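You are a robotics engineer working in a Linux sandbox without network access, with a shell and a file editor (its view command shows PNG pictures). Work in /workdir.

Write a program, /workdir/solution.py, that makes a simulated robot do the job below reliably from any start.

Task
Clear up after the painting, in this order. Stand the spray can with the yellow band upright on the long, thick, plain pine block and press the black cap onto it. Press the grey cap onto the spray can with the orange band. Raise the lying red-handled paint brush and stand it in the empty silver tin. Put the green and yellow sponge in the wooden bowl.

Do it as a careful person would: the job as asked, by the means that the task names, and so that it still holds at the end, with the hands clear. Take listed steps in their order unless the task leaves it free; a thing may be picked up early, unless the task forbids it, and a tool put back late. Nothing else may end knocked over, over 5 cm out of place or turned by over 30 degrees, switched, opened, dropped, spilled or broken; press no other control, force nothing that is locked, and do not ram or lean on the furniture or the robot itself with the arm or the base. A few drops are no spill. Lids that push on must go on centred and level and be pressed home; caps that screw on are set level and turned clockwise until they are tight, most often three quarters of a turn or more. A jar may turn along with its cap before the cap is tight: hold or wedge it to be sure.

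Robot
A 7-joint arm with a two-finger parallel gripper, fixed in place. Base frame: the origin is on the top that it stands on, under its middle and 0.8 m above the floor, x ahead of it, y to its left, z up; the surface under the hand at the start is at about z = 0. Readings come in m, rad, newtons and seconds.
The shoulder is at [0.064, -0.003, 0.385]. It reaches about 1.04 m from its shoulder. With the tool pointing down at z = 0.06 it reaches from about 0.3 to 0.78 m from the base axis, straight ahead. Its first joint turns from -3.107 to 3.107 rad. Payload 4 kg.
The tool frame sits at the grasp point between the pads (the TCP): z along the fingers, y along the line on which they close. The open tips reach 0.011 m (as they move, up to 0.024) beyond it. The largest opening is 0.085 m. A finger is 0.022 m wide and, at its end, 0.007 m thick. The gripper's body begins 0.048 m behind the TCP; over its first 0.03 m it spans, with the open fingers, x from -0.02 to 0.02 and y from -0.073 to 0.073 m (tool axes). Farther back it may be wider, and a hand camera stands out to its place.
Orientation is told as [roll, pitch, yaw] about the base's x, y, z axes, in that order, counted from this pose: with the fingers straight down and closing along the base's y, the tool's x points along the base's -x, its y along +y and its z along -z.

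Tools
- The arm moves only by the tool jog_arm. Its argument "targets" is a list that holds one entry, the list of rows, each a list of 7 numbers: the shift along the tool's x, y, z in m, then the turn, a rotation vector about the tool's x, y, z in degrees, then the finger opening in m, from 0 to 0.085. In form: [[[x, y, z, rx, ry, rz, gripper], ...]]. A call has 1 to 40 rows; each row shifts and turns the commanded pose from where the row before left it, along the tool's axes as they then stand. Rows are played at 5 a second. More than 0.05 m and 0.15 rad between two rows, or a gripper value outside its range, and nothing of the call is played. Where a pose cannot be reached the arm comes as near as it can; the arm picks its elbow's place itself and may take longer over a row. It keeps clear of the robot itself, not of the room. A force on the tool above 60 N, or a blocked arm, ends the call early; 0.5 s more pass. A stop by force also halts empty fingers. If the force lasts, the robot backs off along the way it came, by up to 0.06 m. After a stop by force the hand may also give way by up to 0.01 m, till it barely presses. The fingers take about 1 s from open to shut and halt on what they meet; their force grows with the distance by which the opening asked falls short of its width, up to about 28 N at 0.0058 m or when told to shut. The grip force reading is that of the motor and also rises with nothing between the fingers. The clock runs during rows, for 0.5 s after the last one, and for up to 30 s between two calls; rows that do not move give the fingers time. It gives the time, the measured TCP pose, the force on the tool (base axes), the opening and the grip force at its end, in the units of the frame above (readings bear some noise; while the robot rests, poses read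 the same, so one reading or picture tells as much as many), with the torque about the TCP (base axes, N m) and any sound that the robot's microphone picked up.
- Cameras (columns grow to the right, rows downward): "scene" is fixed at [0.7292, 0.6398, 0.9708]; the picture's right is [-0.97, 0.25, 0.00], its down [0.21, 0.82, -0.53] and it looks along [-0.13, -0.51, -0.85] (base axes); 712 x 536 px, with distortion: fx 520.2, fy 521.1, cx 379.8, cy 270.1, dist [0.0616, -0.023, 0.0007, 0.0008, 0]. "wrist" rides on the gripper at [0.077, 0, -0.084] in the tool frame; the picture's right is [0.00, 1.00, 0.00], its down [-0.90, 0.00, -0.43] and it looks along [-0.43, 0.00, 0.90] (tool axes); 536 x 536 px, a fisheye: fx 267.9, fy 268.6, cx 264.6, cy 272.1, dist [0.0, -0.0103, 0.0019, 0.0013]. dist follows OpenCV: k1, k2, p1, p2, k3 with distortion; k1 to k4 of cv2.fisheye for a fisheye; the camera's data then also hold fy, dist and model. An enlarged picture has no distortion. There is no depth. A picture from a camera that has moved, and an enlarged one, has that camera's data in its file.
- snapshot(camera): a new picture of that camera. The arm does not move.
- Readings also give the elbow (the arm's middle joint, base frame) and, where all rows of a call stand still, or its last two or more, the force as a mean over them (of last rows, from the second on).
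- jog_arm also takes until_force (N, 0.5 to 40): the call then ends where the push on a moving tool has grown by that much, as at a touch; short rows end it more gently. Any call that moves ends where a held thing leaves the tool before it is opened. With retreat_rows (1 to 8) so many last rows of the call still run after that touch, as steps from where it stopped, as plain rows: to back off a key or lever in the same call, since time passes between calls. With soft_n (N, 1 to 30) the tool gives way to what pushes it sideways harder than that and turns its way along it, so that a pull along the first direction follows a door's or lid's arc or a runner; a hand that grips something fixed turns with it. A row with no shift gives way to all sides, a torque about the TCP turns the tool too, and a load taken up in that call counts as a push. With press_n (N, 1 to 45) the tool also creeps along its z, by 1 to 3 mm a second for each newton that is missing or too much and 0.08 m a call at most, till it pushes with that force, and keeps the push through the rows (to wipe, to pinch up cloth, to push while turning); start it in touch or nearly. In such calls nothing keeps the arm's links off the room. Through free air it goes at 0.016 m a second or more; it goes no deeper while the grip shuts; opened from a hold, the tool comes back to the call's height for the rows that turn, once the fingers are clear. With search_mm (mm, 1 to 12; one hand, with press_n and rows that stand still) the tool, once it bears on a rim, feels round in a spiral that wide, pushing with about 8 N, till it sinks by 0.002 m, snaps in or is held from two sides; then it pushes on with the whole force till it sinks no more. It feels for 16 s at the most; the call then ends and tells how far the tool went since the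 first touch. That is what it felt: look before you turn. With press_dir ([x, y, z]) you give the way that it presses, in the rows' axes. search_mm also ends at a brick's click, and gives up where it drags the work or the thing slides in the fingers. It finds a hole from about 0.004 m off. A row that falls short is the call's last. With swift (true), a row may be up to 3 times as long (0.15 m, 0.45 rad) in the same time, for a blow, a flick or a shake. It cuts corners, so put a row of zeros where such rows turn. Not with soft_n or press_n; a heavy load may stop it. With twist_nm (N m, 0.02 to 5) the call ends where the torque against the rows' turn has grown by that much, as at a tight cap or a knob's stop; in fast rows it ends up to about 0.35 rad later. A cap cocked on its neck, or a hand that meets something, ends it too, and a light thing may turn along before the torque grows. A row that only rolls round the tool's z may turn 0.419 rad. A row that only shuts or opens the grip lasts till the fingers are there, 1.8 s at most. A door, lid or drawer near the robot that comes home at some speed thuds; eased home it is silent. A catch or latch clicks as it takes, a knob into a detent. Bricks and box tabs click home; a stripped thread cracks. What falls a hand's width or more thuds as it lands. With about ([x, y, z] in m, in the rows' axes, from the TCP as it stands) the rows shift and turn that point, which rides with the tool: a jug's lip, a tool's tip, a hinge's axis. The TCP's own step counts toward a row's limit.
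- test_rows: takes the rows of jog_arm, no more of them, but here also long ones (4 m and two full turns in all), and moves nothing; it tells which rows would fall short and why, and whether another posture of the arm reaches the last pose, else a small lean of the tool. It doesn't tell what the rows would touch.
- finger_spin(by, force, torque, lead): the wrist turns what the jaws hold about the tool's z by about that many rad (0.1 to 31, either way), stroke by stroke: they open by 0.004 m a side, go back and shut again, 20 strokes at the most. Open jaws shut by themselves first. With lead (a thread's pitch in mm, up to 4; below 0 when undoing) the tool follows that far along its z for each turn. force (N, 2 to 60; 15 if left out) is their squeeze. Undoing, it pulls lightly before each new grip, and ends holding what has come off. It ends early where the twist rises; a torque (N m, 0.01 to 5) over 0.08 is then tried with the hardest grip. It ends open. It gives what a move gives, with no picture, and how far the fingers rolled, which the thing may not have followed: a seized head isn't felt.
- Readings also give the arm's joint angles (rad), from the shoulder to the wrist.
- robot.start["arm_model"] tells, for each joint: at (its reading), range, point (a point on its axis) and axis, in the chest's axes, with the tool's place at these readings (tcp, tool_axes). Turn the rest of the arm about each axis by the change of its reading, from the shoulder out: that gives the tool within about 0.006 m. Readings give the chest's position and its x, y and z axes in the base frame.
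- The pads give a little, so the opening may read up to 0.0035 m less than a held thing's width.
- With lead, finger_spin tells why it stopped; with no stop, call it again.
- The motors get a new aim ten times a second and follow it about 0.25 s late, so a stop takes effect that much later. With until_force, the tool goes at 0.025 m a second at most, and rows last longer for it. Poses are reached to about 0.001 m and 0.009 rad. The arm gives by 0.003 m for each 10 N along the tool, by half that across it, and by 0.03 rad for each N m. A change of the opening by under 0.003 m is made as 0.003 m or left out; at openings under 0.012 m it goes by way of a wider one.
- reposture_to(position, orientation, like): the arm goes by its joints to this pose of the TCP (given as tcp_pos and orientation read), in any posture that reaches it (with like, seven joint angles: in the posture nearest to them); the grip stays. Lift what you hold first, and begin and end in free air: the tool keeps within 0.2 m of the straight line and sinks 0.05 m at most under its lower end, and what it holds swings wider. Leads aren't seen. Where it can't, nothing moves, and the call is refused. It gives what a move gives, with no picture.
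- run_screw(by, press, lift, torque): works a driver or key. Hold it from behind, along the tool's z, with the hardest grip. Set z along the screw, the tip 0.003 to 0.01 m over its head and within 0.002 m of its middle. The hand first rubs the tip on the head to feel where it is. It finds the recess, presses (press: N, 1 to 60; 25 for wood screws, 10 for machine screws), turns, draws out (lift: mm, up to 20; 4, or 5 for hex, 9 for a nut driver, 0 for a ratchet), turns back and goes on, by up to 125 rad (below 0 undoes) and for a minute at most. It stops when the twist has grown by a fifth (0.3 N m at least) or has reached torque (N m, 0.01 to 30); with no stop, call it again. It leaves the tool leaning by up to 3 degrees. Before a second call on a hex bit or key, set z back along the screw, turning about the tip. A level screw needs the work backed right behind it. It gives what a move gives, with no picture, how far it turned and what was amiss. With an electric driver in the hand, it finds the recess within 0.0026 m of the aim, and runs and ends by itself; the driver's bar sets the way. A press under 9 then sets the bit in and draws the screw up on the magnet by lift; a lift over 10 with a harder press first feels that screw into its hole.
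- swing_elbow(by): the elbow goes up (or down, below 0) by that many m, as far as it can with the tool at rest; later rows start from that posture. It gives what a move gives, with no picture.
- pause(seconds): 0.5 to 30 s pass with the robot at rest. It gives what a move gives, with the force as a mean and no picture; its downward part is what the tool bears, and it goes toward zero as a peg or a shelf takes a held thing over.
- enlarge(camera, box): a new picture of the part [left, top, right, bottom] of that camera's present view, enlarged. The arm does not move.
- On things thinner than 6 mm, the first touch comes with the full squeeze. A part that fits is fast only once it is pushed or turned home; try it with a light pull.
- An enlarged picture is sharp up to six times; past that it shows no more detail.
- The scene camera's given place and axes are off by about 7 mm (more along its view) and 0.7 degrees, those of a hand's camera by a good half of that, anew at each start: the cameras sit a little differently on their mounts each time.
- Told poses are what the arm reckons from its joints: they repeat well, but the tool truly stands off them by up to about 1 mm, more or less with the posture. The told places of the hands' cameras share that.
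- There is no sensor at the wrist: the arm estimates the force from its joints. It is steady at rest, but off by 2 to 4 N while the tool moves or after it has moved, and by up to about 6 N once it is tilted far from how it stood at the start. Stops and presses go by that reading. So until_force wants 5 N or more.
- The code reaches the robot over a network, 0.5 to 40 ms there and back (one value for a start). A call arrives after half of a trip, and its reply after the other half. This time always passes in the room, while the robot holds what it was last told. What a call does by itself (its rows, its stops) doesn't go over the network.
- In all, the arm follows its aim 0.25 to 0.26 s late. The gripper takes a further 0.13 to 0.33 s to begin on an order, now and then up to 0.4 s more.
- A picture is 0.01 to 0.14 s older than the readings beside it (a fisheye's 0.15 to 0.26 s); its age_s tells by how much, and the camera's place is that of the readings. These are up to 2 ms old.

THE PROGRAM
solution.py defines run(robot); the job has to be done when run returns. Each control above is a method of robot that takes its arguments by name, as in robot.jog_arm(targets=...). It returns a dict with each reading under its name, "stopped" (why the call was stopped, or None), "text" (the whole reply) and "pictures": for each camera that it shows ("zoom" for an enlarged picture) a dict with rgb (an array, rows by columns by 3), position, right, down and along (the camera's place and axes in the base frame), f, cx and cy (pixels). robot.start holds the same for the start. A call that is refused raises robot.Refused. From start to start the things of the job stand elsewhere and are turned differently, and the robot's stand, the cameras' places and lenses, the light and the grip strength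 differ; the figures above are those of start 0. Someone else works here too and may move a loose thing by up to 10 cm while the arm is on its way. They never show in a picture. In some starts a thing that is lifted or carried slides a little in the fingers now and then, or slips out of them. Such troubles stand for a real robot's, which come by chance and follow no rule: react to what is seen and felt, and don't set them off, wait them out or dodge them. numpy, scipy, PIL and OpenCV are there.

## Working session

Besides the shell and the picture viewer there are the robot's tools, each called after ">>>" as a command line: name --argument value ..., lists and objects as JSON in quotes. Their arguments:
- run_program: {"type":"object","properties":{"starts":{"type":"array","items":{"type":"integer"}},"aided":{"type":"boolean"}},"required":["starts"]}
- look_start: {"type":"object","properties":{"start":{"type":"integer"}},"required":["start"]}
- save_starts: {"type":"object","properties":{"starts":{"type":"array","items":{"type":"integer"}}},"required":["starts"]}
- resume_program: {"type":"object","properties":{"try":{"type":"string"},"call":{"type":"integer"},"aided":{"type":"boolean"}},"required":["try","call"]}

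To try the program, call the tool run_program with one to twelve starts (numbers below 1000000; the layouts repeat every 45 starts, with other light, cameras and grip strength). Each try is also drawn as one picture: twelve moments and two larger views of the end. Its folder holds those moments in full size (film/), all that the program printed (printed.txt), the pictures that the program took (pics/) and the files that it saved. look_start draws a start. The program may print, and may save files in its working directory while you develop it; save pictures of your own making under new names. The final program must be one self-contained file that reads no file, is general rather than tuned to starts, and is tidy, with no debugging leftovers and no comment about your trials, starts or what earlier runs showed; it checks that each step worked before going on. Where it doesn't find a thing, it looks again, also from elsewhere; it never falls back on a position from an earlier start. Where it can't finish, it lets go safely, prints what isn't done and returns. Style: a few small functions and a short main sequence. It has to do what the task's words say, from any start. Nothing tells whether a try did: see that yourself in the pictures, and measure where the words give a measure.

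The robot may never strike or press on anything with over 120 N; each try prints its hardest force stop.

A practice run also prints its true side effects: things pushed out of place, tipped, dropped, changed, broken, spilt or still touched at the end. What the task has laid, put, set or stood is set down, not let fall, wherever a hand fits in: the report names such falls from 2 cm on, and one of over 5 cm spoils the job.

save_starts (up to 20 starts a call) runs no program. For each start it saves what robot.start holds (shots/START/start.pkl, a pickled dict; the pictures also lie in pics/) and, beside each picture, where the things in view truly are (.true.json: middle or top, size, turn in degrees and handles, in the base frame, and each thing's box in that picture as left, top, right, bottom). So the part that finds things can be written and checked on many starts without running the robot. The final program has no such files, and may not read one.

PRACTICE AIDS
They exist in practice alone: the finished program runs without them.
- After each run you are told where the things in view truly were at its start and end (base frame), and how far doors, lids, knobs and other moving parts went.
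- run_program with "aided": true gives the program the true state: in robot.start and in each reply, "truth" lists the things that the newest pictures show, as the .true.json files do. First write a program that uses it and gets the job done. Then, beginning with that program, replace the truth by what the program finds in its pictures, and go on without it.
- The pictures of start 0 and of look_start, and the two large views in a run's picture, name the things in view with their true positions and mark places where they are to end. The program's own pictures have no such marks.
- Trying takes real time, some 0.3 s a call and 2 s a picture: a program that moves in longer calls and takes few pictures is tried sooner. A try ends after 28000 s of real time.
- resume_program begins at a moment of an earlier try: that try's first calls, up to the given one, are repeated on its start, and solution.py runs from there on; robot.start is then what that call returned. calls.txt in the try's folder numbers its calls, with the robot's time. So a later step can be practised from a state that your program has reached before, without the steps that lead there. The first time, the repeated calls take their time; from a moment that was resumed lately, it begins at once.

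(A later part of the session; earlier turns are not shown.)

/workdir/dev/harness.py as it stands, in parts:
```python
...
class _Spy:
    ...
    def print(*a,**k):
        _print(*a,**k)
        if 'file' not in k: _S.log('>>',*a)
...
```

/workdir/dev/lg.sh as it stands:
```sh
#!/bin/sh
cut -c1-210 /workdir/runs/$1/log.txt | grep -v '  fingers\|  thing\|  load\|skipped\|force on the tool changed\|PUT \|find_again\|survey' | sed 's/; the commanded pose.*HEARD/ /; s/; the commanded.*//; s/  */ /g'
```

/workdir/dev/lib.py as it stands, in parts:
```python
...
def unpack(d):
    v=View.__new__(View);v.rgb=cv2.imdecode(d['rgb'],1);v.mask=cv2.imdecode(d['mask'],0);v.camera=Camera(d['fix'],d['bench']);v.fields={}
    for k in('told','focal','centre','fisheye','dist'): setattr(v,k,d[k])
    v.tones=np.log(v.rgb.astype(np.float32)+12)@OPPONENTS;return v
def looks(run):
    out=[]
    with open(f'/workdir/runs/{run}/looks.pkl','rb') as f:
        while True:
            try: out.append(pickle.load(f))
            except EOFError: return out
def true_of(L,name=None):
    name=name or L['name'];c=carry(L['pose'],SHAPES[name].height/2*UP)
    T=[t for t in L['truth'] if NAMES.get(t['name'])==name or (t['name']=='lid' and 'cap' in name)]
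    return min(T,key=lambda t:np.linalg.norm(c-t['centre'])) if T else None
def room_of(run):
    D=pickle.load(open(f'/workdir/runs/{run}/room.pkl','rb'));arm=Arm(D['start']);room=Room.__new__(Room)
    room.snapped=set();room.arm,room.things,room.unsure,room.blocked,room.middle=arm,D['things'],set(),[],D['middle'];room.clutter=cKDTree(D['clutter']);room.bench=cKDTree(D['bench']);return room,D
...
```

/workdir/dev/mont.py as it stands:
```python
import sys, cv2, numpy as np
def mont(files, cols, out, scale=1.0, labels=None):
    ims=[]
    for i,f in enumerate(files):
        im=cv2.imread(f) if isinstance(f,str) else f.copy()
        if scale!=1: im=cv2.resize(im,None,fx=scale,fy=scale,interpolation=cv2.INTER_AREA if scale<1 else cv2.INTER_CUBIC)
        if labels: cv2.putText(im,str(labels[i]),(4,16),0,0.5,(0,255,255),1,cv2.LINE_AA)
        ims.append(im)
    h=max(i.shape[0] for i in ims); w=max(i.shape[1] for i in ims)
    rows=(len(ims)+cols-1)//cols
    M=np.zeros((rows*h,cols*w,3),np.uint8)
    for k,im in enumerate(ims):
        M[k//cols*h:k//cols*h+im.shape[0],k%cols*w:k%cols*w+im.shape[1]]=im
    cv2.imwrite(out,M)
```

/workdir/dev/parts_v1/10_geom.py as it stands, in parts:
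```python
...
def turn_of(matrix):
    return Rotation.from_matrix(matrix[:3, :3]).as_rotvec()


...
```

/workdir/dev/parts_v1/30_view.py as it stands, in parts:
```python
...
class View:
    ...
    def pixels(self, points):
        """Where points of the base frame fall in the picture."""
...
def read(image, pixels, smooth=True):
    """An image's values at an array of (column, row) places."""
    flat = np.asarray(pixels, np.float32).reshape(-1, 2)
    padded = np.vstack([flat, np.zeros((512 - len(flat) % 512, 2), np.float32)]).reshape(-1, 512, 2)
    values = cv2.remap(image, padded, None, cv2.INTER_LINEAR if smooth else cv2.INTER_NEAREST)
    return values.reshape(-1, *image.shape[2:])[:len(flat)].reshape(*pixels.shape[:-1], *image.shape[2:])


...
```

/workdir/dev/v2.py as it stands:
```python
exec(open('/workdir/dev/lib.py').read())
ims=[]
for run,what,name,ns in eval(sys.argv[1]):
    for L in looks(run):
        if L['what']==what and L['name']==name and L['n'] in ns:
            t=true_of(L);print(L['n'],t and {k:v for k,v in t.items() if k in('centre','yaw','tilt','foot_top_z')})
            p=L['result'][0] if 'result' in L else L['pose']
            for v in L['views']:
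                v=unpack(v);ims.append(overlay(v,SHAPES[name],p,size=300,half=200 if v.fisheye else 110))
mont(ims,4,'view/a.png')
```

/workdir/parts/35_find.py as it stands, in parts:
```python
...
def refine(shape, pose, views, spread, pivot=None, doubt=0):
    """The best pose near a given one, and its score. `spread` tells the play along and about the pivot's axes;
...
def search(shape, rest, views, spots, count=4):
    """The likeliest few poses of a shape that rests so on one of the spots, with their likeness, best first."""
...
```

```bash
cd /workdir && cat > dev/cl1.py <<'E'
exec(open('/workdir/dev/lib.py').read())
for d in sorted(glob.glob('/workdir/runs/03[2-4]*/looks.pkl'))[::-1]+sorted(glob.glob('/workdir/runs/028*/looks.pkl')):
    run=d.split('/')[-2];held=None
    for L in looks(run):
        if L['name']!='sponge': continue
        if L['what']=='load': held=np.linalg.inv(L['tool'])@L['pose']
        if L['what']=='near' and held is not None:
            V=[unpack(v) for v in L['views']];out=[]
            for k in range(3):
                p,s=refine(SHAPES['sponge'],L['tool']@held,V,[.012,.012,.012,.25,.25,.25])
                out.append((round(s,2),round(gap(p,L['tool']@held)[0],3)))
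            print(run,L['n'],out,flush=True);held=None
E
timeout 550 python dev/cl1.py 2>&1 | sed 's/np.float64//g'
```

```text
034_start132 559 [((0.62), (0.02)), ((0.62), (0.019)), ((0.62), (0.02))]
034_start131 390 [((0.32), (0.003)), ((0.31), (0.006)), ((0.32), (0.008))]
034_start130 410 [((0.3), (0.032)), ((0.3), (0.038)), ((0.24), (0.029))]
034_start129 401 [((0.3), (0.026)), ((0.25), (0.024)), ((0.26), (0.015))]
034_start128 495 [((0.25), (0.027)), ((0.26), (0.028)), ((0.26), (0.031))]
034_start125 488 [((0.27), (0.017)), ((0.26), (0.015)), ((0.26), (0.016))]
034_start122 847 [((0.26), (0.014)), ((0.25), (0.025)), ((0.25), (0.016))]
034_start120 413 [((0.28), (0.024)), ((0.32), (0.004)), ((0.26), (0.011))]
032_start127 430 [((0.27), (0.026)), ((0.25), (0.034)), ((0.25), (0.023))]
032_start126 404 [((0.21), (0.018)), ((0.21), (0.027)), ((0.22), (0.018))]
032_start125 380 [((0.33), (0.016)), ((0.31), (0.013)), ((0.32), (0.01))]
032_start125 420 [((0.34), (0.028)), ((0.32), (0.03)), ((0.33), (0.036))]
032_start125 460 [((0.32), (0.027)), ((0.3), (0.033)), ((0.33), (0.022))]
032_start125 500 [((0.32), (0.026)), ((0.3), (0.016)), ((0.29), (0.029))]
032_start125 540 [((0.3), (0.03)), ((0.31), (0.029)), ((0.31), (0.029))]
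032_start125 580 [((0.31), (0.029)), ((0.3), (0.02)), ((0.33), (0.034))]
032_start125 620 [((0.35), (0.03)), ((0.34), (0.036)), ((0.34), (0.027))]
032_start125 660 [((0.33), (0.027)), ((0.32), (0.026)), ((0.35), (0.039))]
032_start125 700 [((0.3), (0.029)), ((0.3), (0.029)), ((0.31), (0.021))]
032_start125 740 [((0.33), (0.023)), ((0.34), (0.028)), ((0.32), (0.029))]
032_start125 780 [((0.3), (0.029)), ((0.31), (0.033)), ((0.3), (0.029))]
032_start125 820 [((0.34), (0.026)), ((0.33), (0.029)), ((0.32), (0.028))]
032_start125 860 [((0.34), (0.029)), ((0.34), (0.021)), ((0.33), (0.027))]
032_start125 900 [((0.34), (0.03)), ((0.29), (0.032)), ((0.3), (0.032))]
032_start125 940 [((0.31), (0.018)), ((0.33), (0.034)), ((0.33), (0.036))]
032_start125 980 [((0.31), (0.028)), ((0.33), (0.024)), ((0.3), (0.029))]
032_start125 1020 [((0.33), (0.027)), ((0.33), (0.024)), ((0.31), (0.029))]
032_start125 1060 [((0.34), (0.024)), ((0.34), (0.023)), ((0.32), (0.027))]
032_start125 1100 [((0.32), (0.029)), ((0.33), (0.021)), ((0.31), (0.028))]
032_start125 1140 [((0.34), (0.031)), ((0.34), (0.028)), ((0.34), (0.03))]
032_start124 455 [((0.28), (0.034)), ((0.31), (0.029)), ((0.25), (0.011))]
032_start123 406 [((0.29), (0.014)), ((0.29), (0.01)), ((0.27), (0.005))]
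032_start121 363 [((0.31), (0.04)), ((0.29), (0.025)), ((0.26), (0.024))]
032_start120 394 [((0.36), (0.032)), ((0.35), (0.028)), ((0.34), (0.025))]
032_start120 435 [((0.34), (0.02)), ((0.38), (0.036)), ((0.35), (0.048))]
032_start120 475 [((0.43), (0.045)), ((0.37), (0.025)), ((0.31), (0.029))]
032_start120 515 [((0.4), (0.037)), ((0.35), (0.037)), ((0.42), (0.046))]
032_start120 555 [((0.35), (0.039)), ((0.43), (0.046)), ((0.38), (0.034))]
032_start120 595 [((0.33), (0.014)), ((0.43), (0.045)), ((0.39), (0.013))]
032_start120 635 [((0.39), (0.038)), ((0.35), (0.028)), ((0.39), (0.038))]
032_start120 675 [((0.39), (0.053)), ((0.42), (0.044)), ((0.37), (0.019))]
032_start120 715 [((0.4), (0.013)), ((0.38), (0.024)), ((0.36), (0.029))]
032_start120 755 [((0.38), (0.025)), ((0.37), (0.026)), ((0.39), (0.01))]
032_start120 795 [((0.38), (0.013)), ((0.4), (0.011)), ((0.36), (0.032))]
032_start120 835 [((0.38), (0.025)), ((0.37), (0.046)), ((0.38), (0.023))]
032_start120 875 [((0.37), (0.021)), ((0.34), (0.028)), ((0.32), (0.025))]
032_start120 915 [((0.43), (0.046)), ((0.38), (0.035)), ((0.37), (0.021))]
032_start120 955 [((0.42), (0.036)), ((0.38), (0.024)), ((0.37), (0.018))]
032_start120 995 [((0.42), (0.042)), ((0.41), (0.037)), ((0.4), (0.045))]
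032_start120 1035 [((0.37), (0.025)), ((0.4), (0.041)), ((0.38), (0.014))]
032_start120 1075 [((0.42), (0.044)), ((0.41), (0.04)), ((0.38), (0.035))]
032_start120 1115 [((0.4), (0.061)), ((0.36), (0.018)), ((0.36), (0.05))]
032_start120 1155 [((0.41), (0.044)), ((0.38), (0.014)), ((0.34), (0.046))]
028_start108 473 [((0.23), (0.012)), ((0.25), (0.034)), ((0.27), (0.035))]
028_start109 462 [((0.22), (0.016)), ((0.23), (0.033)), ((0.24), (0.03))]
028_start114 435 [((0.26), (0.025)), ((0.26), (0.025)), ((0.34), (0.033))]
028_start116 425 [((0.25), (0.032)), ((0.24), (0.019)), ((0.26), (0.032))]
028_start117 423 [((0.3), (0.018)), ((0.32), (0.03)), ((0.31), (0.018))]
028_start118 394 [((0.27), (0.026)), ((0.23), (0.019)), ((0.24), (0.018))]
028_start119 478 [((0.4), (0.03)), ((0.35), (0.027)), ((0.4), (0.035))]
```

```bash
cd /workdir && cat > dev/bs1.py <<'E'
exec(open('/workdir/dev/lib.py').read())
import re
G=[(lean,x,spare,tilt,roll) for lean in (0,.3,-.3) for x in(-.035,-.08) for spare in(.031,.014) for tilt in (0, 0.2, 0.4, -0.2, 0.6, -0.45, 0.8, -0.7) for roll in (0,1)]
for f in sorted(glob.glob('/workdir/runs/*/log.txt')):
    run=f.split('/')[-2]
    if int(run[:3])<int(sys.argv[1]): continue
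    Ls=open(f).read().split('\n')
    for i,l in enumerate(Ls):
        m=re.search(r'TAKE brush grip \[(\d+)',l)
        if not m: continue
        out=[]
        for k in Ls[i+1:]:
            if 'fingers 0 ' in k: out.append(k.split('fingers 0 ')[1])
            if 'load brush' in k: last=k.split('slid')[1]
            if '>>' in k and 'moved' not in k: out.append(k.split('>>')[1][:50]);break
            if 'let go' in k: out.append('OK'+last);break
            if 'TAKE' in k: out.append('retake');break
        print(run,l.split(']')[0],G[int(m[1])][:4],out)
E
python dev/bs1.py 24; dev/lg.sh 034_start122 | sed -n '/^\[6[1-9][0-9]/,$p' | cut -c1-170 | grep -v '  near'
```

```text
024_start102 [275 331s p85 (0, -0.035, 0.031, 0.2) ['OK [-1.  2.] 0.0 0.0248 21.8']
024_start103 [266 321s p85 (0, -0.035, 0.031, 0.2) ['OK [-0. -0.] -0.0 0.0256 43.8']
024_start104 [400 483s p133 (0, -0.035, 0.031, 0) ['retake']
024_start104 [418 504s p139 (0, -0.035, 0.031, 0) [' brush: the held thing left the tool; the commande']
024_start104 [447 532s p151 (0, -0.035, 0.031, 0) ['OK [ 1. -0.] -0.0 0.0245 39.4']
024_start105 [488 787s p146 (0, -0.035, 0.031, 0) ['OK [-5.  1.] 0.07 0.024 28.4']
024_start106 [258 304s p85 (0, -0.035, 0.031, 0) ['OK [0. 0.] 0.0 0.024 25.8']
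024_start107 [261 312s p83 (0, -0.035, 0.031, 0) ['OK [1. 2.] 0.01 0.0244 29.1']
024_start95 [273 320s p88 (0, -0.035, 0.031, 0.2) ['OK [-0. -1.] -0.01 0.0248 37.9']
024_start96 [308 370s p96 (0, -0.035, 0.031, 0) ['OK [3. 0.] -0.02 0.0248 39.3']
025_start103 [257 322s p80 (0, -0.035, 0.031, 0.2) ['0.0268 44.2', " brush: the tin isn't where it was"]
025_start103 [332 430s p108 (0, -0.035, 0.031, 0.2) ['0.0252 43.7', 'OK [-0. -0.] -0.0 0.0252 44.6']
025_start105 [283 348s p90 (0, -0.035, 0.031, 0) ['0.0244 28.9', ' brush: it slipped out of the fingers']
025_start105 [320 388s p104 (0, -0.035, 0.031, -0.2) ['0.0244 29.1', 'OK [0. 0.] 0.0 0.0244 29.0']
025_start108 [259 334s p84 (0, -0.035, 0.031, -0.2) ['0.024 42.4', 'OK [ 0. -0.] 0.03 0.024 42.7']
025_start109 [286 350s p90 (0, -0.035, 0.031, 0.2) ['0.0243 36.1', ' brush: the held thing left the tool; the commande']
025_start109 [315 383s p102 (0, -0.035, 0.031, 0) ['0.0243 36.5', 'OK [0. 0.] 0.0 0.0243 35.5']
025_start110 [280 335s p85 (0, -0.035, 0.031, 0) ['0.0252 20.8', 'OK [3. 1.] 0.02 0.0248 20.6']
025_start111 [265 334s p84 (0, -0.035, 0.031, 0.2) ['0.0248 38.3', 'OK [3. 0.] -0.01 0.0248 38.6']
025_start112 [268 340s p87 (0, -0.035, 0.031, 0) ['0.0243 29.5', 'OK [-0. -0.] 0.02 0.0243 29.6']
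025_start113 [272 333s p84 (0, -0.035, 0.031, 0.4) ['retake']
025_start113 [292 366s p90 (0, -0.035, 0.031, 0) ['0.0244 23.6', 'OK [0. 1.] -0.01 0.0244 24.0']
028_start108 [287 360s p92 (0, -0.035, 0.031, -0.2) ['retake']
028_start108 [328 410s p108 (0.3, -0.035, 0.031, -0.2) ['0.0216 43.5', 'OK [-3.  1.] -0.06 0.0216 42.6']
028_start109 [298 357s p96 (0, -0.035, 0.031, 0.2) ['retake']
028_start109 [315 378s p102 (0, -0.035, 0.031, 0) ['0.0239 35.6', 'OK [ 3. -0.] -0.16 0.0239 35.3']
028_start114 [290 354s p90 (0, -0.035, 0.031, 0) ['0.0241 31.0', 'OK [-1.  1.] -0.01 0.0241 31.5']
028_start115 [298 373s p94 (0, -0.035, 0.031, 0.2) ['0.0255 30.2', 'OK [-0. -2.] -0.01 0.024 29.9']
028_start116 [277 349s p88 (0, -0.035, 0.031, 0) ['0.024 31.8', 'OK [3. 0.] -0.03 0.024 31.9']
028_start117 [284 349s p90 (0, -0.035, 0.031, 0) ['0.0243 42.0', 'OK [-5.  3.] 0.01 0.0243 41.8']
028_start118 [259 323s p83 (0, -0.035, 0.031, 0.2) ['0.0257 32.5', 'OK [-1.  2.] 0.02 0.0251 33.0']
028_start119 [309 361s p97 (0, -0.035, 0.031, 0.2) ['retake']
028_start119 [327 387s p103 (0, -0.035, 0.031, 0.6) ['0.0228 32.8', 'OK [ 2. -0.] 0.01 0.0228 32.7']
032_start120 [261 340s p83 (0, -0.035, 0.031, 0.2) ['retake']
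032_start120 [281 381s p89 (0, -0.035, 0.031, 0.2) ['0.0255 33.9', 'OK [3. 1.] 0.0 0.0255 33.5']
032_start121 [233 296s p76 (0, -0.035, 0.031, 0.2) ['0.0252 27.7', 'OK [2. 0.] -0.01 0.0252 27.6']
032_start123 [280 356s p92 (0, -0.035, 0.031, 0.2) ['0.0269 33.4', 'OK [ 0. -2.] -0.08 0.0241 32.5']
032_start124 [296 366s p96 (0, -0.035, 0.031, 0) ['retake']
032_start124 [314 390s p102 (0, -0.035, 0.031, 0) ['0.0239 25.1', 'OK [-1. -0.] 0.03 0.0239 25.2']
032_start125 [263 327s p83 (0, -0.035, 0.031, 0.2) ['0.026 35.3', 'OK [-0. -1.] -0.05 0.024 35.7']
032_start126 [257 325s p83 (0, -0.035, 0.031, 0) ['0.0243 40.2', 'OK [-1.  1.] -0.03 0.0243 40.1']
032_start127 [294 350s p90 (0, -0.035, 0.031, 0.2) ['0.0239 21.7', 'OK [-0. -2.] -0.0 0.0239 22.3']
034_start120 [263 335s p83 (0, -0.035, 0.031, 0) ['0.0248 33.7', 'OK [4. 2.] -0.02 0.0248 34.0']
034_start122 [323 413s p106 (0.3, -0.035, 0.031, 0) ['0.0248 33.5', ' brush: the held thing left the tool; the commande']
034_start122 [367 471s p122 (0.3, -0.035, 0.031, 0) ['0.0 23.2', ' brush: the fingers missed it']
034_start122 [398 511s p132 (0.3, -0.08, 0.031, -0.2) ['0.0264 33.5', ' brush: stopped in row 3: the held thing left the ']
034_start122 [427 543s p144 (0.3, -0.08, 0.031, -0.2) ['0.0 23.5', ' brush: the fingers missed it']
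034_start122 [717 922s p262 (0.3, -0.08, 0.031, -0.2) ['0.0148 32.6', ' brush: the fingers missed it']
034_start122 [749 966s p272 (0.3, -0.08, 0.031, -0.2) ['0.0 23.1', ' brush: the fingers missed it']
034_start125 [262 319s p83 (0, -0.035, 0.031, 0.2) ['0.026 35.6', ' brush: the held thing left the tool; the commande']
034_start125 [294 357s p95 (0, -0.035, 0.031, 0.4) ['0.0228 35.9', ' brush: the held thing left the tool; the commande']
034_start125 [330 401s p109 (0.3, -0.08, 0.031, 0.4) ['0.0144 35.7', ' brush: the fingers missed it']
034_start125 [360 442s p119 (0.3, -0.035, 0.031, 0.6) ['0.0228 36.5', 'OK [-1.  1.] 0.01 0.0228 36.1']
034_start128 [342 409s p110 (0, -0.035, 0.031, 0.2) ['0.0246 21.9', 'OK [ 0. -0.] 0.0 0.0246 22.2']
034_start129 [274 349s p86 (-0.3, -0.035, 0.031, 0.2) ['0.024 34.1', 'OK [-0.  2.] 0.0 0.024 33.9']
034_start130 [277 336s p85 (0, -0.035, 0.031, 0.2) ['0.026 22.3', 'OK [ 2. -1.] 0.01 0.0257 21.7']
034_start131 [256 329s p82 (0, -0.035, 0.031, 0) ['0.0243 36.0', 'OK [-2. -3.] 0.03 0.0243 36.0']
034_start132 [358 433s p115 (0.3, -0.08, 0.031, -0.2) ['0.0148 28.8', ' brush: the fingers missed it']
034_start132 [407 497s p133 (0, -0.08, 0.031, -0.2) ['0.0308 28.7', 'OK [-2.  1.] 0.02 0.0308 28.3']
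[617 790s p220] near brush 0.59 err [ 1.1 -0.3 -0.5] [0. 0. 1.]
[621 794s p222] near brush 0.6 err [ 1.1 -0.4 -0.5] [0. 0. 1.]
[621 794s p222] found brush 0.58/0.63/0.47 shown 1.0/1.0 err [ 1.1 -0.4 -0.5] [0. 0. 1.]
[621 794s p222] DRAW [-0.04 -0.09 -0. ]
[641 824s p230] near brush 0.56 err [ 0.5 -0.5 -0.5] [0. 0. 1.]
[645 828s p232] near brush 0.58 err [-0. -0.6 -0.5] [0. 0. 1.]
[645 828s p232] found brush 0.57/0.60/0.47 shown 1.0/1.0 err [-0. -0.6 -0.5] [0. 0. 1.]
[645 828s p232] DRAW [-0.05 -0.05 -0. ]
[665 855s p240] near brush 0.58 err [ 0.7 -0.5 -0.5] [0. 0. 1.]
[669 859s p242] near brush 0.6 err [ 0.6 -0.5 -0.5] [0. 0. 1.]
[669 859s p242] found brush 0.59/0.63/0.47 shown 1.0/1.0 err [ 0.6 -0.5 -0.5] [0. 0. 1.]
[669 859s p242] DRAW [-0.05 -0.05 -0. ]
[689 887s p250] near brush 0.58 err [ 0.4 -0.3 -0.5] [0. 0. 1.]
[693 890s p252] near brush 0.61 err [ 0.1 -0.3 -0.5] [0. 0. 1.]
[693 890s p252] found brush 0.59/0.63/0.48 shown 1.0/1.0 err [ 0.1 -0.3 -0.5] [0. 0. 1.]
[693 890s p252] DRAW [-0.05 -0.05 -0. ]
[713 918s p260] near brush 0.57 err [ 0.6 -0.2 -0.5] [0. 0. 1.]
[717 922s p262] near brush 0.59 err [ 0.7 -0.2 -0.5] [0. 0. 1.]
[717 922s p262] found brush 0.57/0.62/0.46 shown 1.0/1.0 err [ 0.7 -0.2 -0.5] [0. 0. 1.]
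[717 922s p262] TAKE brush grip [102, 118] 3.63 [ 0.4 1.25 0. 1. -2.72 -0.68 -0.13] [0. 0. 0.12]
[741 957s p270] >> brush: the fingers missed it
[741 957s p270] RECOVER [0.758 0.208 0.045]
[749 966s p272] near brush 0.61 err [ 1.9 1.4 -0.5] [0. 0. 1.]
[749 966s p272] found brush 0.58/0.63/0.47 shown 0.9/1.0 err [ 1.9 1.4 -0.5] [0. 0. 1.]
[749 966s p272] TAKE brush grip [103, 119] 4.5 [ 0.41 1.31 0. 0.85 -2.72 -0.83 2.85] [0. 0. 0.12]
[777 1002s p282] >> brush: the fingers missed it
[777 1002s p282] RECOVER [0.762 0.201 0.037]
[782 1009s p282] TAKE sponge grip [7] 1.15 [0.75 1.48 0. 0.67 0.35 0.27 2.7 ] [0. 0. 0.13]
[809 1045s p292] BRING sponge bowl 2.52 [ 0.535 -0.128 0.058]
[840 1084s p304] let go [ 0.5341 -0.1281 0.0532] [ 0.2 -0.3 0. ] 0.0468 [ 0.5193 -0.1431 0.0229]
[847 1092s p306] near sponge 0.47 err [-2.5 -2. -0.8] [-0.04 -0.05 1. ]
[847 1092s p306] found sponge 0.48/0.46/0.44 shown 1.0/1.0 err [-2.5 -2. -0.8] [-0.04 -0.05 1. ]
[847 1092s p306] >> not done: brush to tin
[847 1092s p306] end cpu 185
```

```bash
cd /workdir && python dev/v2.py "[('034_start122','thing','brush',[342,388,416,445,470,612]),]" && cp view/a.png view/b.png; python - <<'E'
exec(open('/workdir/dev/lib.py').read())
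Ls=[L for L in looks('034_start122') if L['name']=='brush' and L['what']=='again']
for L in Ls: t=true_of(L);print(L['n'],t['centre'],t.get('yaw'))
mont([cv2.imread('runs/034_start122/film/'+f) for f in sorted(os.listdir('runs/034_start122/film'))[4:8]],2,'view/c.png')
E
```

```text
342 {'centre': [0.698, 0.318, 0.008], 'yaw': -128.0, 'tilt': 0, 'foot_top_z': [0.0, 0.017]}
388 {'centre': [0.721, 0.212, 0.008], 'yaw': -155.0, 'tilt': 0, 'foot_top_z': [0.0, 0.017]}
416 {'centre': [0.73, 0.201, 0.008], 'yaw': -151.0, 'tilt': 0, 'foot_top_z': [0.0, 0.017]}
445 {'centre': [0.736, 0.196, 0.008], 'yaw': -157.0, 'tilt': 0, 'foot_top_z': [0.0, 0.017]}
470 {'centre': [0.739, 0.194, 0.008], 'yaw': -169.0, 'tilt': 0, 'foot_top_z': [0.0, 0.017]}
299 [0.699, 0.332, 0.008] -136.0
323 [0.698, 0.318, 0.008] -128.0
367 [0.721, 0.212, 0.008] -155.0
398 [0.73, 0.201, 0.008] -151.0
427 [0.736, 0.196, 0.008] -157.0
455 [0.739, 0.194, 0.008] -169.0
480 [0.732, 0.194, 0.008] -169.0
500 [0.711, 0.193, 0.008] -169.0
524 [0.708, 0.187, 0.008] -166.0
549 [0.707, 0.187, 0.008] -164.0
573 [0.701, 0.181, 0.008] -161.0
597 [0.698, 0.175, 0.008] -158.0
621 [0.697, 0.174, 0.008] -157.0
645 [0.696, 0.173, 0.008] -152.0
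669 [0.696, 0.173, 0.008] -151.0
693 [0.694, 0.169, 0.008] -150.0
717 [0.687, 0.16, 0.008] -149.0
749 [0.688, 0.168, 0.008] -160.0
```

View /workdir/view/b.png

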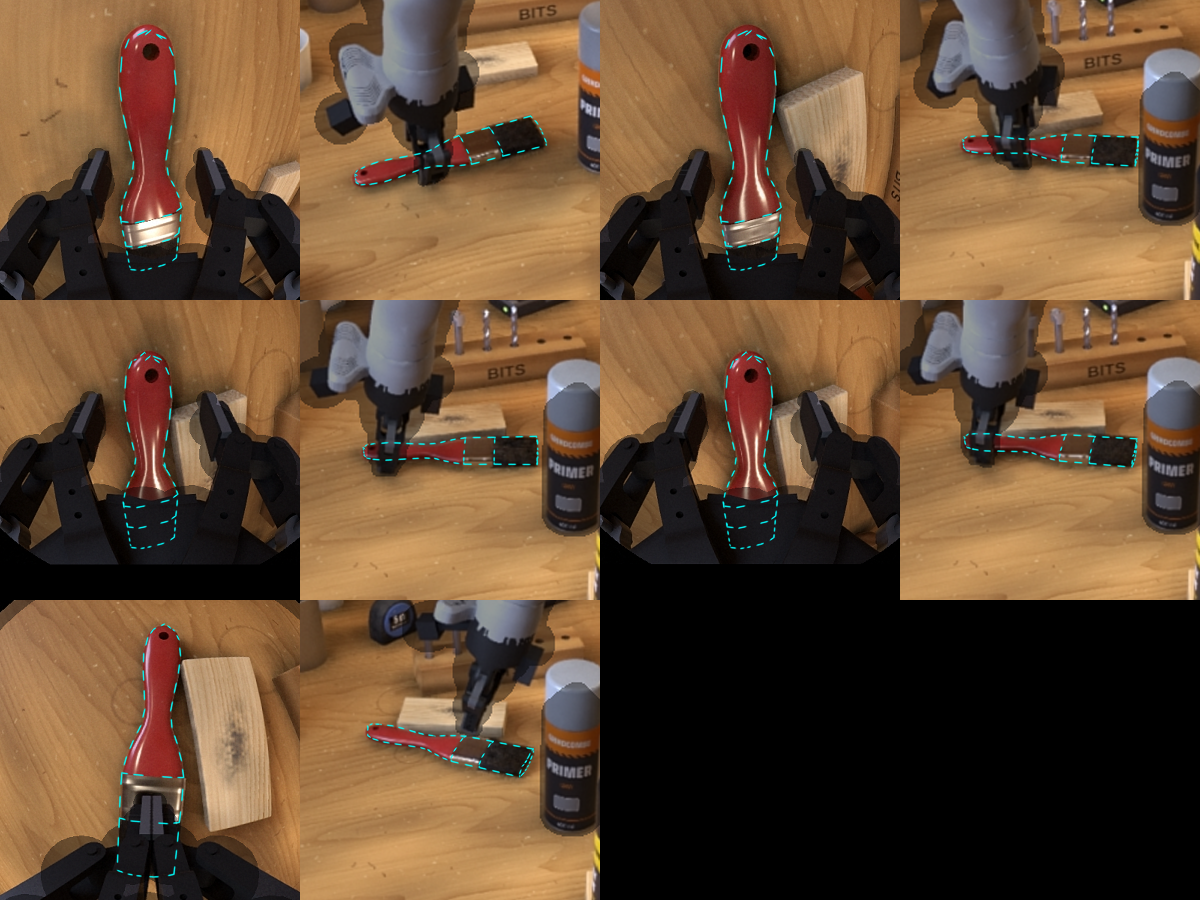

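View /workdir/view/c.png

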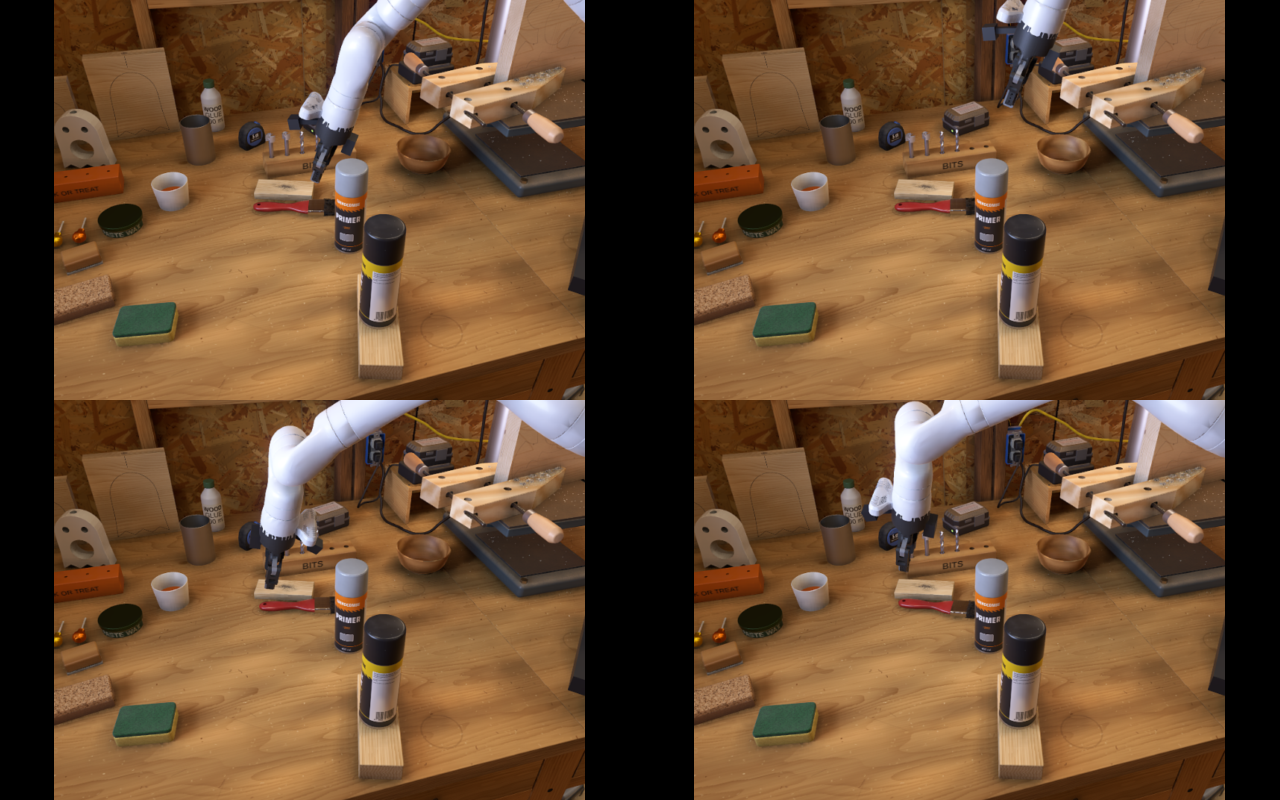

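```bash
cd /workdir && cat > dev/mp1.py <<'E'
exec(open('/workdir/dev/lib.py').read())
ims=[]
for run in sys.argv[1:]:
    room,D=room_of(run);L=[L for L in looks(run) if L['what']=='survey'][0]
    v=unpack(L['views'][-1]);im=v.rgb[:,:,::-1].copy();P=room.clutter.data;P=P[(P[:,2]<.06)&(P[:,2]>.012)]
    im=cv2.resize(im,None,fx=1.6,fy=1.6)
    for p,z in zip(v.pixels(P),P[:,2]): cv2.circle(im,tuple((p*1.6).astype(int)),1,(255,0,0) if z<.03 else (0,255,0),-1)
    ims.append(im[100:760,60:860])
mont(ims,2,'view/a.png')
E
python dev/mp1.py 034_start122 034_start125 034_start132 034_start128; python - <<'E'
exec(open('/workdir/dev/lib.py').read())
for L in looks('034_start122'):
    for t in L['truth'] or []:
        if 'slat' in t['name'] and L['what'] in('again',): print(L['n'],t['centre'],t.get('yaw'),t.get('size'));break
E
```

```text
275 [0.764, 0.156, 0.01] -135.0 [0.14, 0.06, 0.019]
299 [0.764, 0.156, 0.01] -135.0 [0.14, 0.06, 0.019]
323 [0.764, 0.156, 0.01] -135.0 [0.14, 0.06, 0.019]
367 [0.764, 0.156, 0.01] -135.0 [0.14, 0.06, 0.019]
398 [0.763, 0.154, 0.01] -141.0 [0.14, 0.06, 0.019]
427 [0.766, 0.148, 0.01] -146.0 [0.14, 0.06, 0.019]
455 [0.768, 0.136, 0.01] -155.0 [0.14, 0.06, 0.019]
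480 [0.768, 0.136, 0.01] -155.0 [0.14, 0.06, 0.019]
500 [0.768, 0.136, 0.01] -155.0 [0.14, 0.06, 0.019]
549 [0.768, 0.136, 0.01] -155.0 [0.14, 0.06, 0.019]
573 [0.768, 0.136, 0.01] -155.0 [0.14, 0.06, 0.019]
749 [0.768, 0.135, 0.01] -155.0 [0.14, 0.06, 0.019]
```

View /workdir/view/a.png

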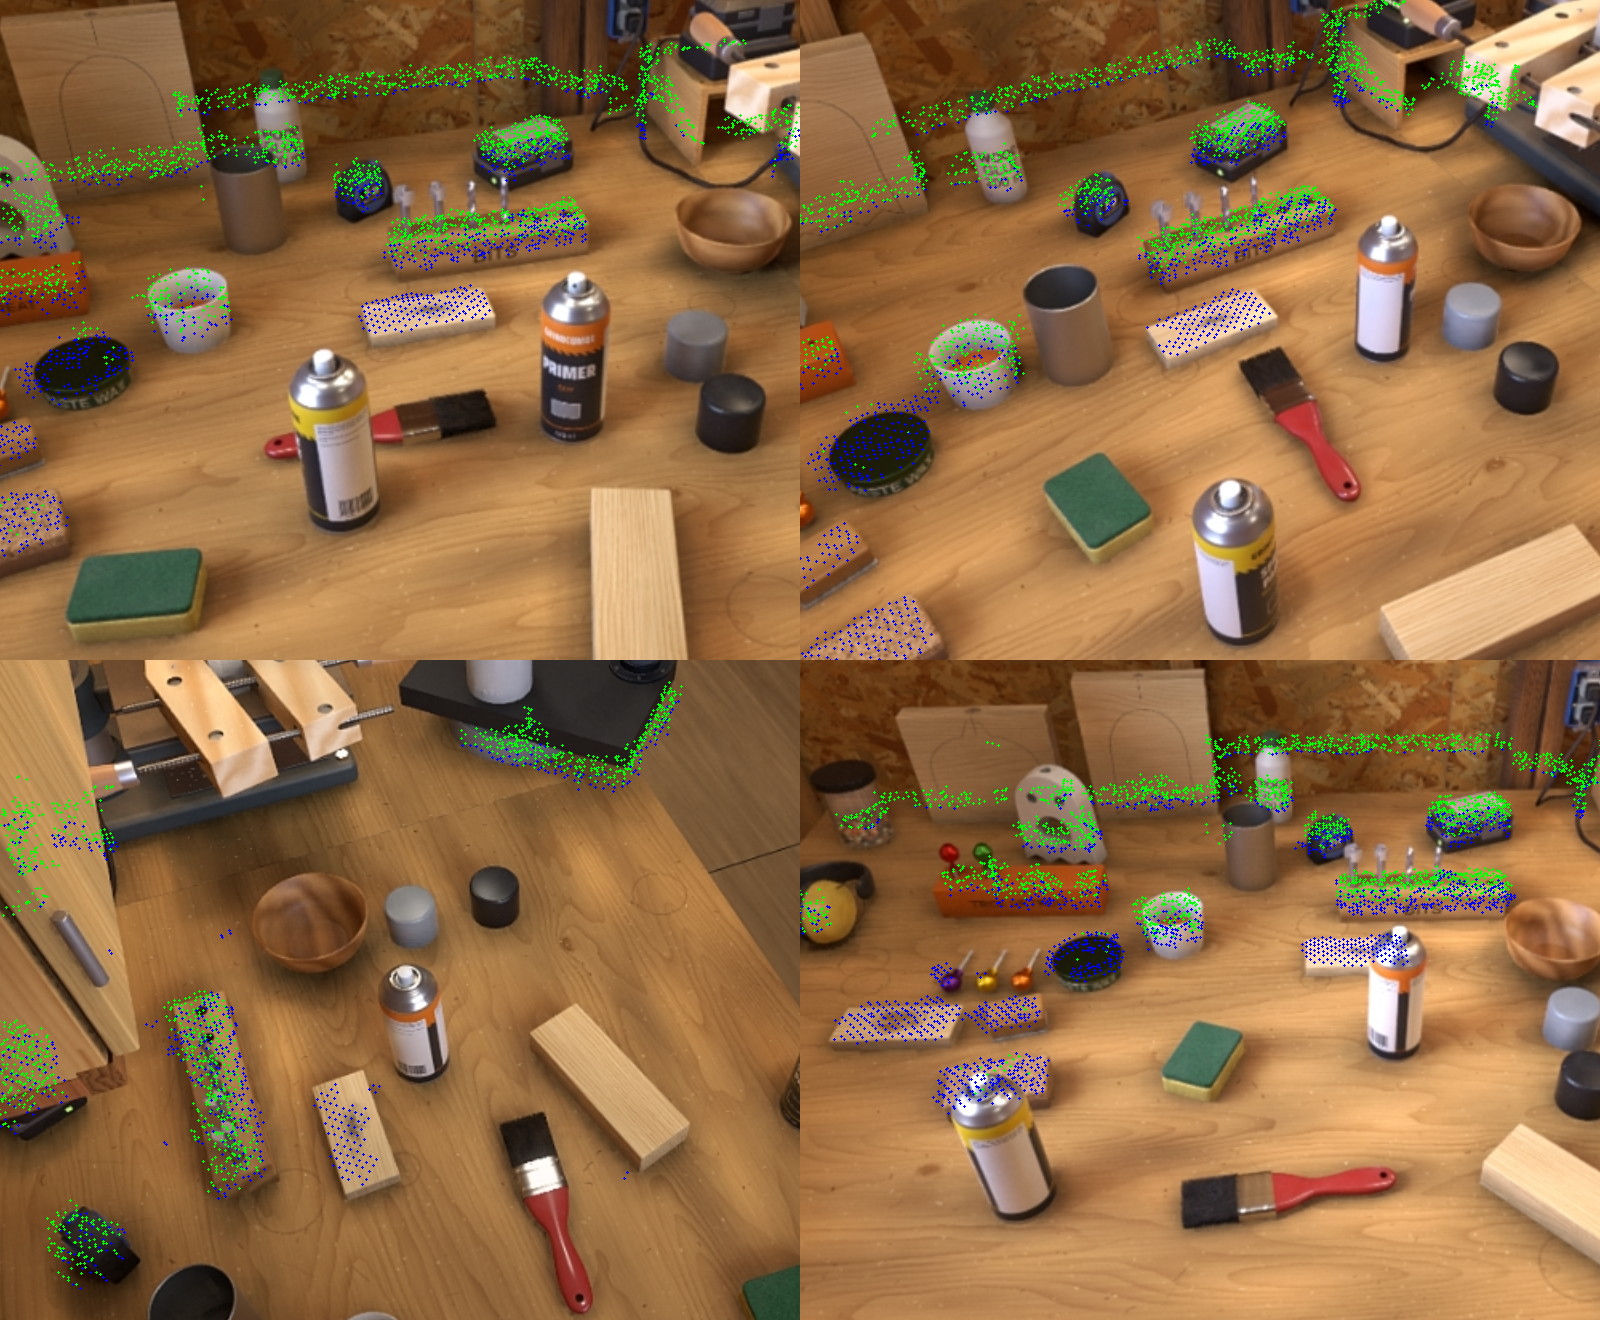

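```bash
cd /workdir && grep -l DRAW runs/*/log.txt; for r in $(grep -l DRAW runs/*/log.txt | grep -v 034_start122 | cut -d/ -f2); do echo == $r; grep -A12 DRAW runs/$r/log.txt | grep 'DRAW\|STOP\|near' | cut -c1-60,180-260 | head -8; done; cat dev/scen.py | head -40
```

```text
runs/019_start101/log.txt
runs/019_start47/log.txt
runs/019_start61/log.txt
runs/019_start77/log.txt
runs/019_start87/log.txt
runs/020_start47/log.txt
runs/021_start94/log.txt
runs/022_start94/log.txt
runs/022_start98/log.txt
runs/023_start97/log.txt
runs/023_start99/log.txt
runs/024_start104/log.txt
runs/024_start105/log.txt
runs/024_start106/log.txt
runs/024_start107/log.txt
runs/024_start95/log.txt
runs/025_start105/log.txt
runs/025_start109/log.txt
runs/025_start112/log.txt
runs/025_start113/log.txt
runs/028_start108/log.txt
runs/028_start109/log.txt
runs/028_start114/log.txt
runs/028_start115/log.txt
runs/028_start116/log.txt
runs/028_start118/log.txt
runs/028_start119/log.txt
runs/030_start115/log.txt
runs/031_start115/log.txt
runs/032_start124/log.txt
runs/032_start126/log.txt
runs/034_start120/log.txt
runs/034_start122/log.txt
runs/034_start128/log.txt
runs/034_start132/log.txt
== 019_start101
[357 449s p111] DRAW [-0.05  0.   -0.  ]
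== 019_start47
[1437 1834s p450] DRAW [-0.05  0.   -0.  ]
[1672 2110s p534] DRAW [-0.05  0.   -0.  ]
== 019_start61
[381 472s p118] DRAW [-0.13 -0.17 -0.  ]
== 019_start77
[1020 1293s p310] DRAW [-0.13 -0.04 -0.  ]
== 019_start87
[377 477s p119] DRAW [-0.21 -0.04 -0.  ]
== 020_start47
[364 440s p118] DRAW [-0.05  0.   -0.  ]
== 021_start94
[325 389s p109] DRAW [-0.05 -0.05 -0.  ]
[351 425s p119] DRAW [-0.05  0.   -0.  ]
== 022_start94
[993 1176s p345] DRAW [ 0.   -0.05  0.  ]
[1015 1212s p353]   near brush 0.68 err [ 0.6 -0.4 -0.5] [0.
[1019 1216s p355]   near brush 0.71 err [ 0.7 -0.5 -0.5] [0.
== 022_start98
[1137 1663s p372] DRAW [-0.05  0.   -0.  ]
[1154 1687s p378] jog_arm STOP stopped in row 15: the force t HEARD None [-1.3  0.2  0. ] [0.5905 0.3051 0.0426] 0.0
[1159 1693s p380]   near brush 0.64 at [0.616 0.298 0.008] [
[1164 1699s p382]   near brush 0.67 at [0.616 0.298 0.008] [
[1283 1852s p426] DRAW [ 0.   -0.05  0.  ]
[1305 1891s p434]   near sponge 0.69 err [ 2.3 -0.4  0. ] [0
== 023_start97
[455 573s p153] DRAW [ 0.   -0.05  0.  ]
[470 599s p159] jog_arm STOP stopped in row 16: the force onHEARD None [ 0.3 -0.7  1.5] [0.6484 0.2952 0.0421] 0.0
[475 606s p161]   near brush 0.64 err [ 0.3  1.2 -0.5] [0. 0
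== 023_start99
[532 667s p183] DRAW [-0.05  0.   -0.  ]
[547 686s p189] jog_arm STOP stopped in row 16: the force onHEARD None [-0.2  1.2  2.1] [0.6884 0.3477 0.0427] 0.0
[552 692s p191]   near brush 0.69 err [ 0.   1.1 -0.5] [0. 0
[556 696s p193]   near brush 0.73 err [ 0.2  1.3 -0.5] [0. 0
== 024_start104
[506 602s p173] DRAW [-0.05  0.   -0.  ]
[529 640s p181]   near sponge 0.72 err [ 1.6 -0.5  0. ] [0. 
== 024_start105
[557 867s p172] DRAW [ 0.   -0.05  0.  ]
[580 904s p180]   near sponge 0.67 err [ 0.5 -1.3  0. ] [0. 
== 024_start106
[316 373s p107] DRAW [-0.13 -0.17 -0.  ]
[339 414s p115]   near sponge 0.66 err [-0.1  0.6  0. ] [0. 
== 024_start107
[324 391s p105] DRAW [-0.04 -0.09 -0.  ]
[345 422s p113]   near sponge 0.7 err [ 1.2 -1.4  0. ] [0. 0
== 024_start95
[338 399s p112] DRAW [-0.13  0.04 -0.  ]
[361 438s p120]   near sponge 0.67 err [-0.1 -0.5  0. ] [0. 
== 025_start105
[382 465s p128] DRAW [ 0.   -0.05  0.  ]
[405 504s p136]   near sponge 0.65 err [ 0.4 -0.7  0. ] [0. 
== 025_start109
[383 471s p128] DRAW [-0.09  0.   -0.  ]
[404 506s p136]   near sponge 0.67 err [ 0.7 -1.3  0. ] [0. 
== 025_start112
[331 425s p109] DRAW [-0.05  0.   -0.  ]
[354 467s p117]   near sponge 0.67 err [-1.1  0.9  0. ] [0. 
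== 025_start113
[366 469s p116] DRAW [ 0.   -0.05  0.  ]
[388 506s p124]   near sponge 0.69 err [-0.7  0.7  0. ] [0. 
== 028_start108
[304 380s p98] DRAW [ 0.   -0.05  0.  ]
[319 399s p104] jog_arm STOP stopped in row 15: the force onHEARD None [2.2 0.6 0.7] [0.7102 0.3539 0.0424] 0.0
[324 406s p106]   near brush 0.69 err [ 0.4  0.4 -0.5] [0. 0
[328 410s p108]   near brush 0.7 err [ 0.5  0.3 -0.5] [0. 0.
== 028_start109
[374 451s p124] DRAW [-0.09  0.   -0.  ]
[396 494s p132]   near sponge 0.68 err [ 1.5 -0.7  0. ] [0. 
== 028_start114
[348 427s p112] DRAW [-0.17 -0.04 -0.  ]
[371 468s p120]   near sponge 0.68 err [-1.1 -0.3  0. ] [0. 
== 028_start115
[369 479s p120] DRAW [-0.09  0.   -0.  ]
[391 520s p128]   near sponge 0.29 err [-10.3   2.4 -17. ] [
[395 528s p130]   near sponge 0.29 err [ -8.3  -2.1 -17. ] [
[400 542s p132]   near sponge 0.31 err [ -7.6  -2.3 -17. ] [
[406 562s p134]   near sponge 0.32 err [ -7.6  -2.3 -17. ] [
[454 644s p148]   near sponge 0.33 err [207.2 459.7 -17. ] [
[457 649s p150]   near sponge 0.33 err [247.7 427.7  -2. ] [
== 028_start116
[343 444s p112] DRAW [-0.05  0.   -0.  ]
[365 483s p120]   near sponge 0.66 err [1.4 0.1 0. ] [0. 0. 
== 028_start118
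[317 399s p105] DRAW [-0.13  0.   -0.  ]
[340 441s p113]   near sponge 0.64 err [1.3 1.5 0. ] [0. 0. 
== 028_start119
[397 477s p129] DRAW [-0.04 -0.09 -0.  ]
[419 520s p137]   near sponge 0.74 err [0.1 0.5 0. ] [0. 0. 
== 030_start115
[7 526s p4] DRAW [-0.05 -0.05 -0.  ]
[28 566s p12]   near sponge 0.71 err [-0.   0.2  0. ] [ 0.  
== 031_start115
[7 526s p4] DRAW [-0.05 -0.05 -0.  ]
[28 583s p12]   near sponge 0.71 err [0.1 0.7 0. ] [ 0.  0. 
== 032_start124
[372 466s p124] DRAW [ 0.   -0.05  0.  ]
[394 501s p132]   near sponge 0.65 err [-0.8 -1.2  0. ] [0. 
== 032_start126
[324 417s p109] DRAW [-0.09  0.   -0.  ]
[346 454s p117]   near sponge 0.64 err [1.8 1.4 0. ] [0. 0. 
== 034_start120
[329 431s p107] DRAW [-0.09 -0.04 -0.  ]
[352 495s p115]   near sponge 0.66 err [1.3 0.1 0. ] [0. 0. 
== 034_start128
[414 505s p138] DRAW [-0.05 -0.05 -0.  ]
[436 557s p146]   near sponge 0.65 err [-0.1  1.4  0. ] [0. 
== 034_start132
[307 361s p95] DRAW [-0.05 -0.05 -0.  ]
[324 386s p101] jog_arm STOP stopped in row 16: the force onHEARD None [ 0.8 -0.4  2.4] [0.6985 0.3272 0.0426] 0.0
[329 393s p103]   near brush 0.7 err [ 2.7 -0.5 -0.5] [0. 0.
[333 397s p105]   near brush 0.73 err [ 2.6 -0.4 -0.5] [0. 0
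[333 397s p105] DRAW [-0.05 -0.05 -0.  ]
[349 421s p111] jog_arm STOP stopped in row 16: the force onHEARD None [ 0.1 -1.2  1.9] [0.6978 0.3264 0.0426] 0.0
[354 429s p113]   near brush 0.68 err [ 2.1 -0.7 -0.5] [0. 0
[358 433s p115]   near brush 0.71 err [ 2.1 -0.5 -0.5] [0. 0

def _arrange(hand,room,name,rank):
    global free_places,way_to_lay
    fp,wl=free_places,way_to_lay;z=rests(name)[rank][2,2]
    free_places=lambda room,name:[(p-2.5*rank,g) for p,g in fp(room,name) if abs(g[2,2]-z)<.1]
    way_to_lay=lambda room,name,held,grip,joints:way_to_put(room,name,held,grip,None,free_places(room,name),joints)
    try:
        for _ in range(3):
            try:
                if name in room.unsure: find_again(hand,room,name)
                if not hand.load:
                    plan=grip_chooser(room,name,None)(room.things[name])
                    if not plan: _S.log('ARRANGE no plan',name,rank);return
                    take(hand,room,name,*plan)
                put(hand,room,None,np.inf)
                _S.log('ARRANGED',name,rank);room.things[name]=frame(carry(room.things[name],SHAPES[name].height/2*UP)*[1,1,0]+[.02,-.03,0]);find_again(hand,room,name);return
            except Trouble as t: _S.log('ARRANGE trouble',t);recover(hand,room)
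    finally: free_places,way_to_lay=fp,wl
_adv=advance;_done=set();_rng=[]
def advance(hand,room,name,limit):
    global grips_for
    if not _rng: _rng.append(np.random.default_rng(int(abs(room.things['tin'][0,3])*1e6)))
    r=_rng[0]
    if name not in _done:
        _done.add(name)
        if name=='yellow can' and r.uniform()<.5: _arrange(hand,room,name,1)
        if name=='black cap': _arrange(hand,room,name,1);_arrange(hand,room,name,2)
        if name=='grey cap' and 0:
            _arrange(hand,room,name,1)
            if r.uniform()<.5: _arrange(hand,room,name,2)
        if name=='brush':
            G=grips_for;k=[0,2][r.integers(2)]
            grips_for=lambda n:G(n) if n!='brush' else [G(n)[64:80]+G(n)[128:144],G(n)[32:64],G(n)[80:96]+G(n)[144:160]][k]
            plan=plan_draw(room,name,grip_chooser(room,name,'tin'),9);_S.log('SCEN brush',k,bool(plan))
            if plan: draw(hand,room,name,*plan);return
    _adv(hand,room,name,limit)
```

```bash
cd /workdir && cat > dev/dr1.py <<'E'
exec(open('/workdir/dev/lib.py').read())
import re
for run in ['022_start94','022_start98','023_start97','023_start99','028_start108','034_start132']:
    ns=[(int(m[1]),m[2]) for m in re.finditer(r'\[(\d+) \d+s p\d+\] DRAW (.*)',open(f'/workdir/runs/{run}/log.txt').read())]
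    Ls=[L for L in looks(run) if L['name']=='brush' and L['what'] in('thing','again')]
    for n,sh in ns:
        seq=[L for L in Ls if n<L['n']<n+32]
        a=[L for L in seq if L['what']=='thing'];b=[L for L in seq if L['what']=='again']
        if a and b: a=[L for L in a if L['n']<b[0]['n']][-1];print(run,n,sh,b[0]['pose'][:3,3]-a['pose'][:3,3],turn_of(b[0]['pose']@np.linalg.inv(a['pose']))[2].round(2),'yaw',np.arctan2(a['pose'][1,0],a['pose'][0,0]).round(2),'z',a['tool'][:3,2])
E
python dev/dr1.py
```

```text
022_start94 993 [ 0.   -0.05  0.  ] [-0.025 -0.081  0.   ] 0.08 yaw 1.78 z [ 0.255  0.147 -0.956]
022_start98 1137 [-0.05  0.   -0.  ] [-0.011  0.001  0.   ] 0.01 yaw 2.86 z [ 0.258  0.133 -0.957]
023_start97 455 [ 0.   -0.05  0.  ] [ 0.003 -0.023  0.   ] -0.0 yaw -0.92 z [ 0.26   0.145 -0.955]
023_start99 532 [-0.05  0.   -0.  ] [-0.006  0.001  0.   ] 0.01 yaw 2.06 z [ 0.258  0.136 -0.956]
028_start108 304 [ 0.   -0.05  0.  ] [-0.002 -0.011  0.   ] 0.11 yaw -2.52 z [ 0.264  0.145 -0.954]
034_start132 307 [-0.05 -0.05 -0.  ] [ 0. -0.  0.] 0.01 yaw -2.45 z [ 0.207  0.208 -0.956]
034_start132 333 [-0.05 -0.05 -0.  ] [-0.023 -0.021  0.   ] 0.02 yaw -2.45 z [ 0.215  0.211 -0.954]
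034_start132 387 [ 0.   -0.05  0.  ] [ 0.    -0.051  0.   ] 0.01 yaw -2.62 z [ 0.209  0.209 -0.955]
```

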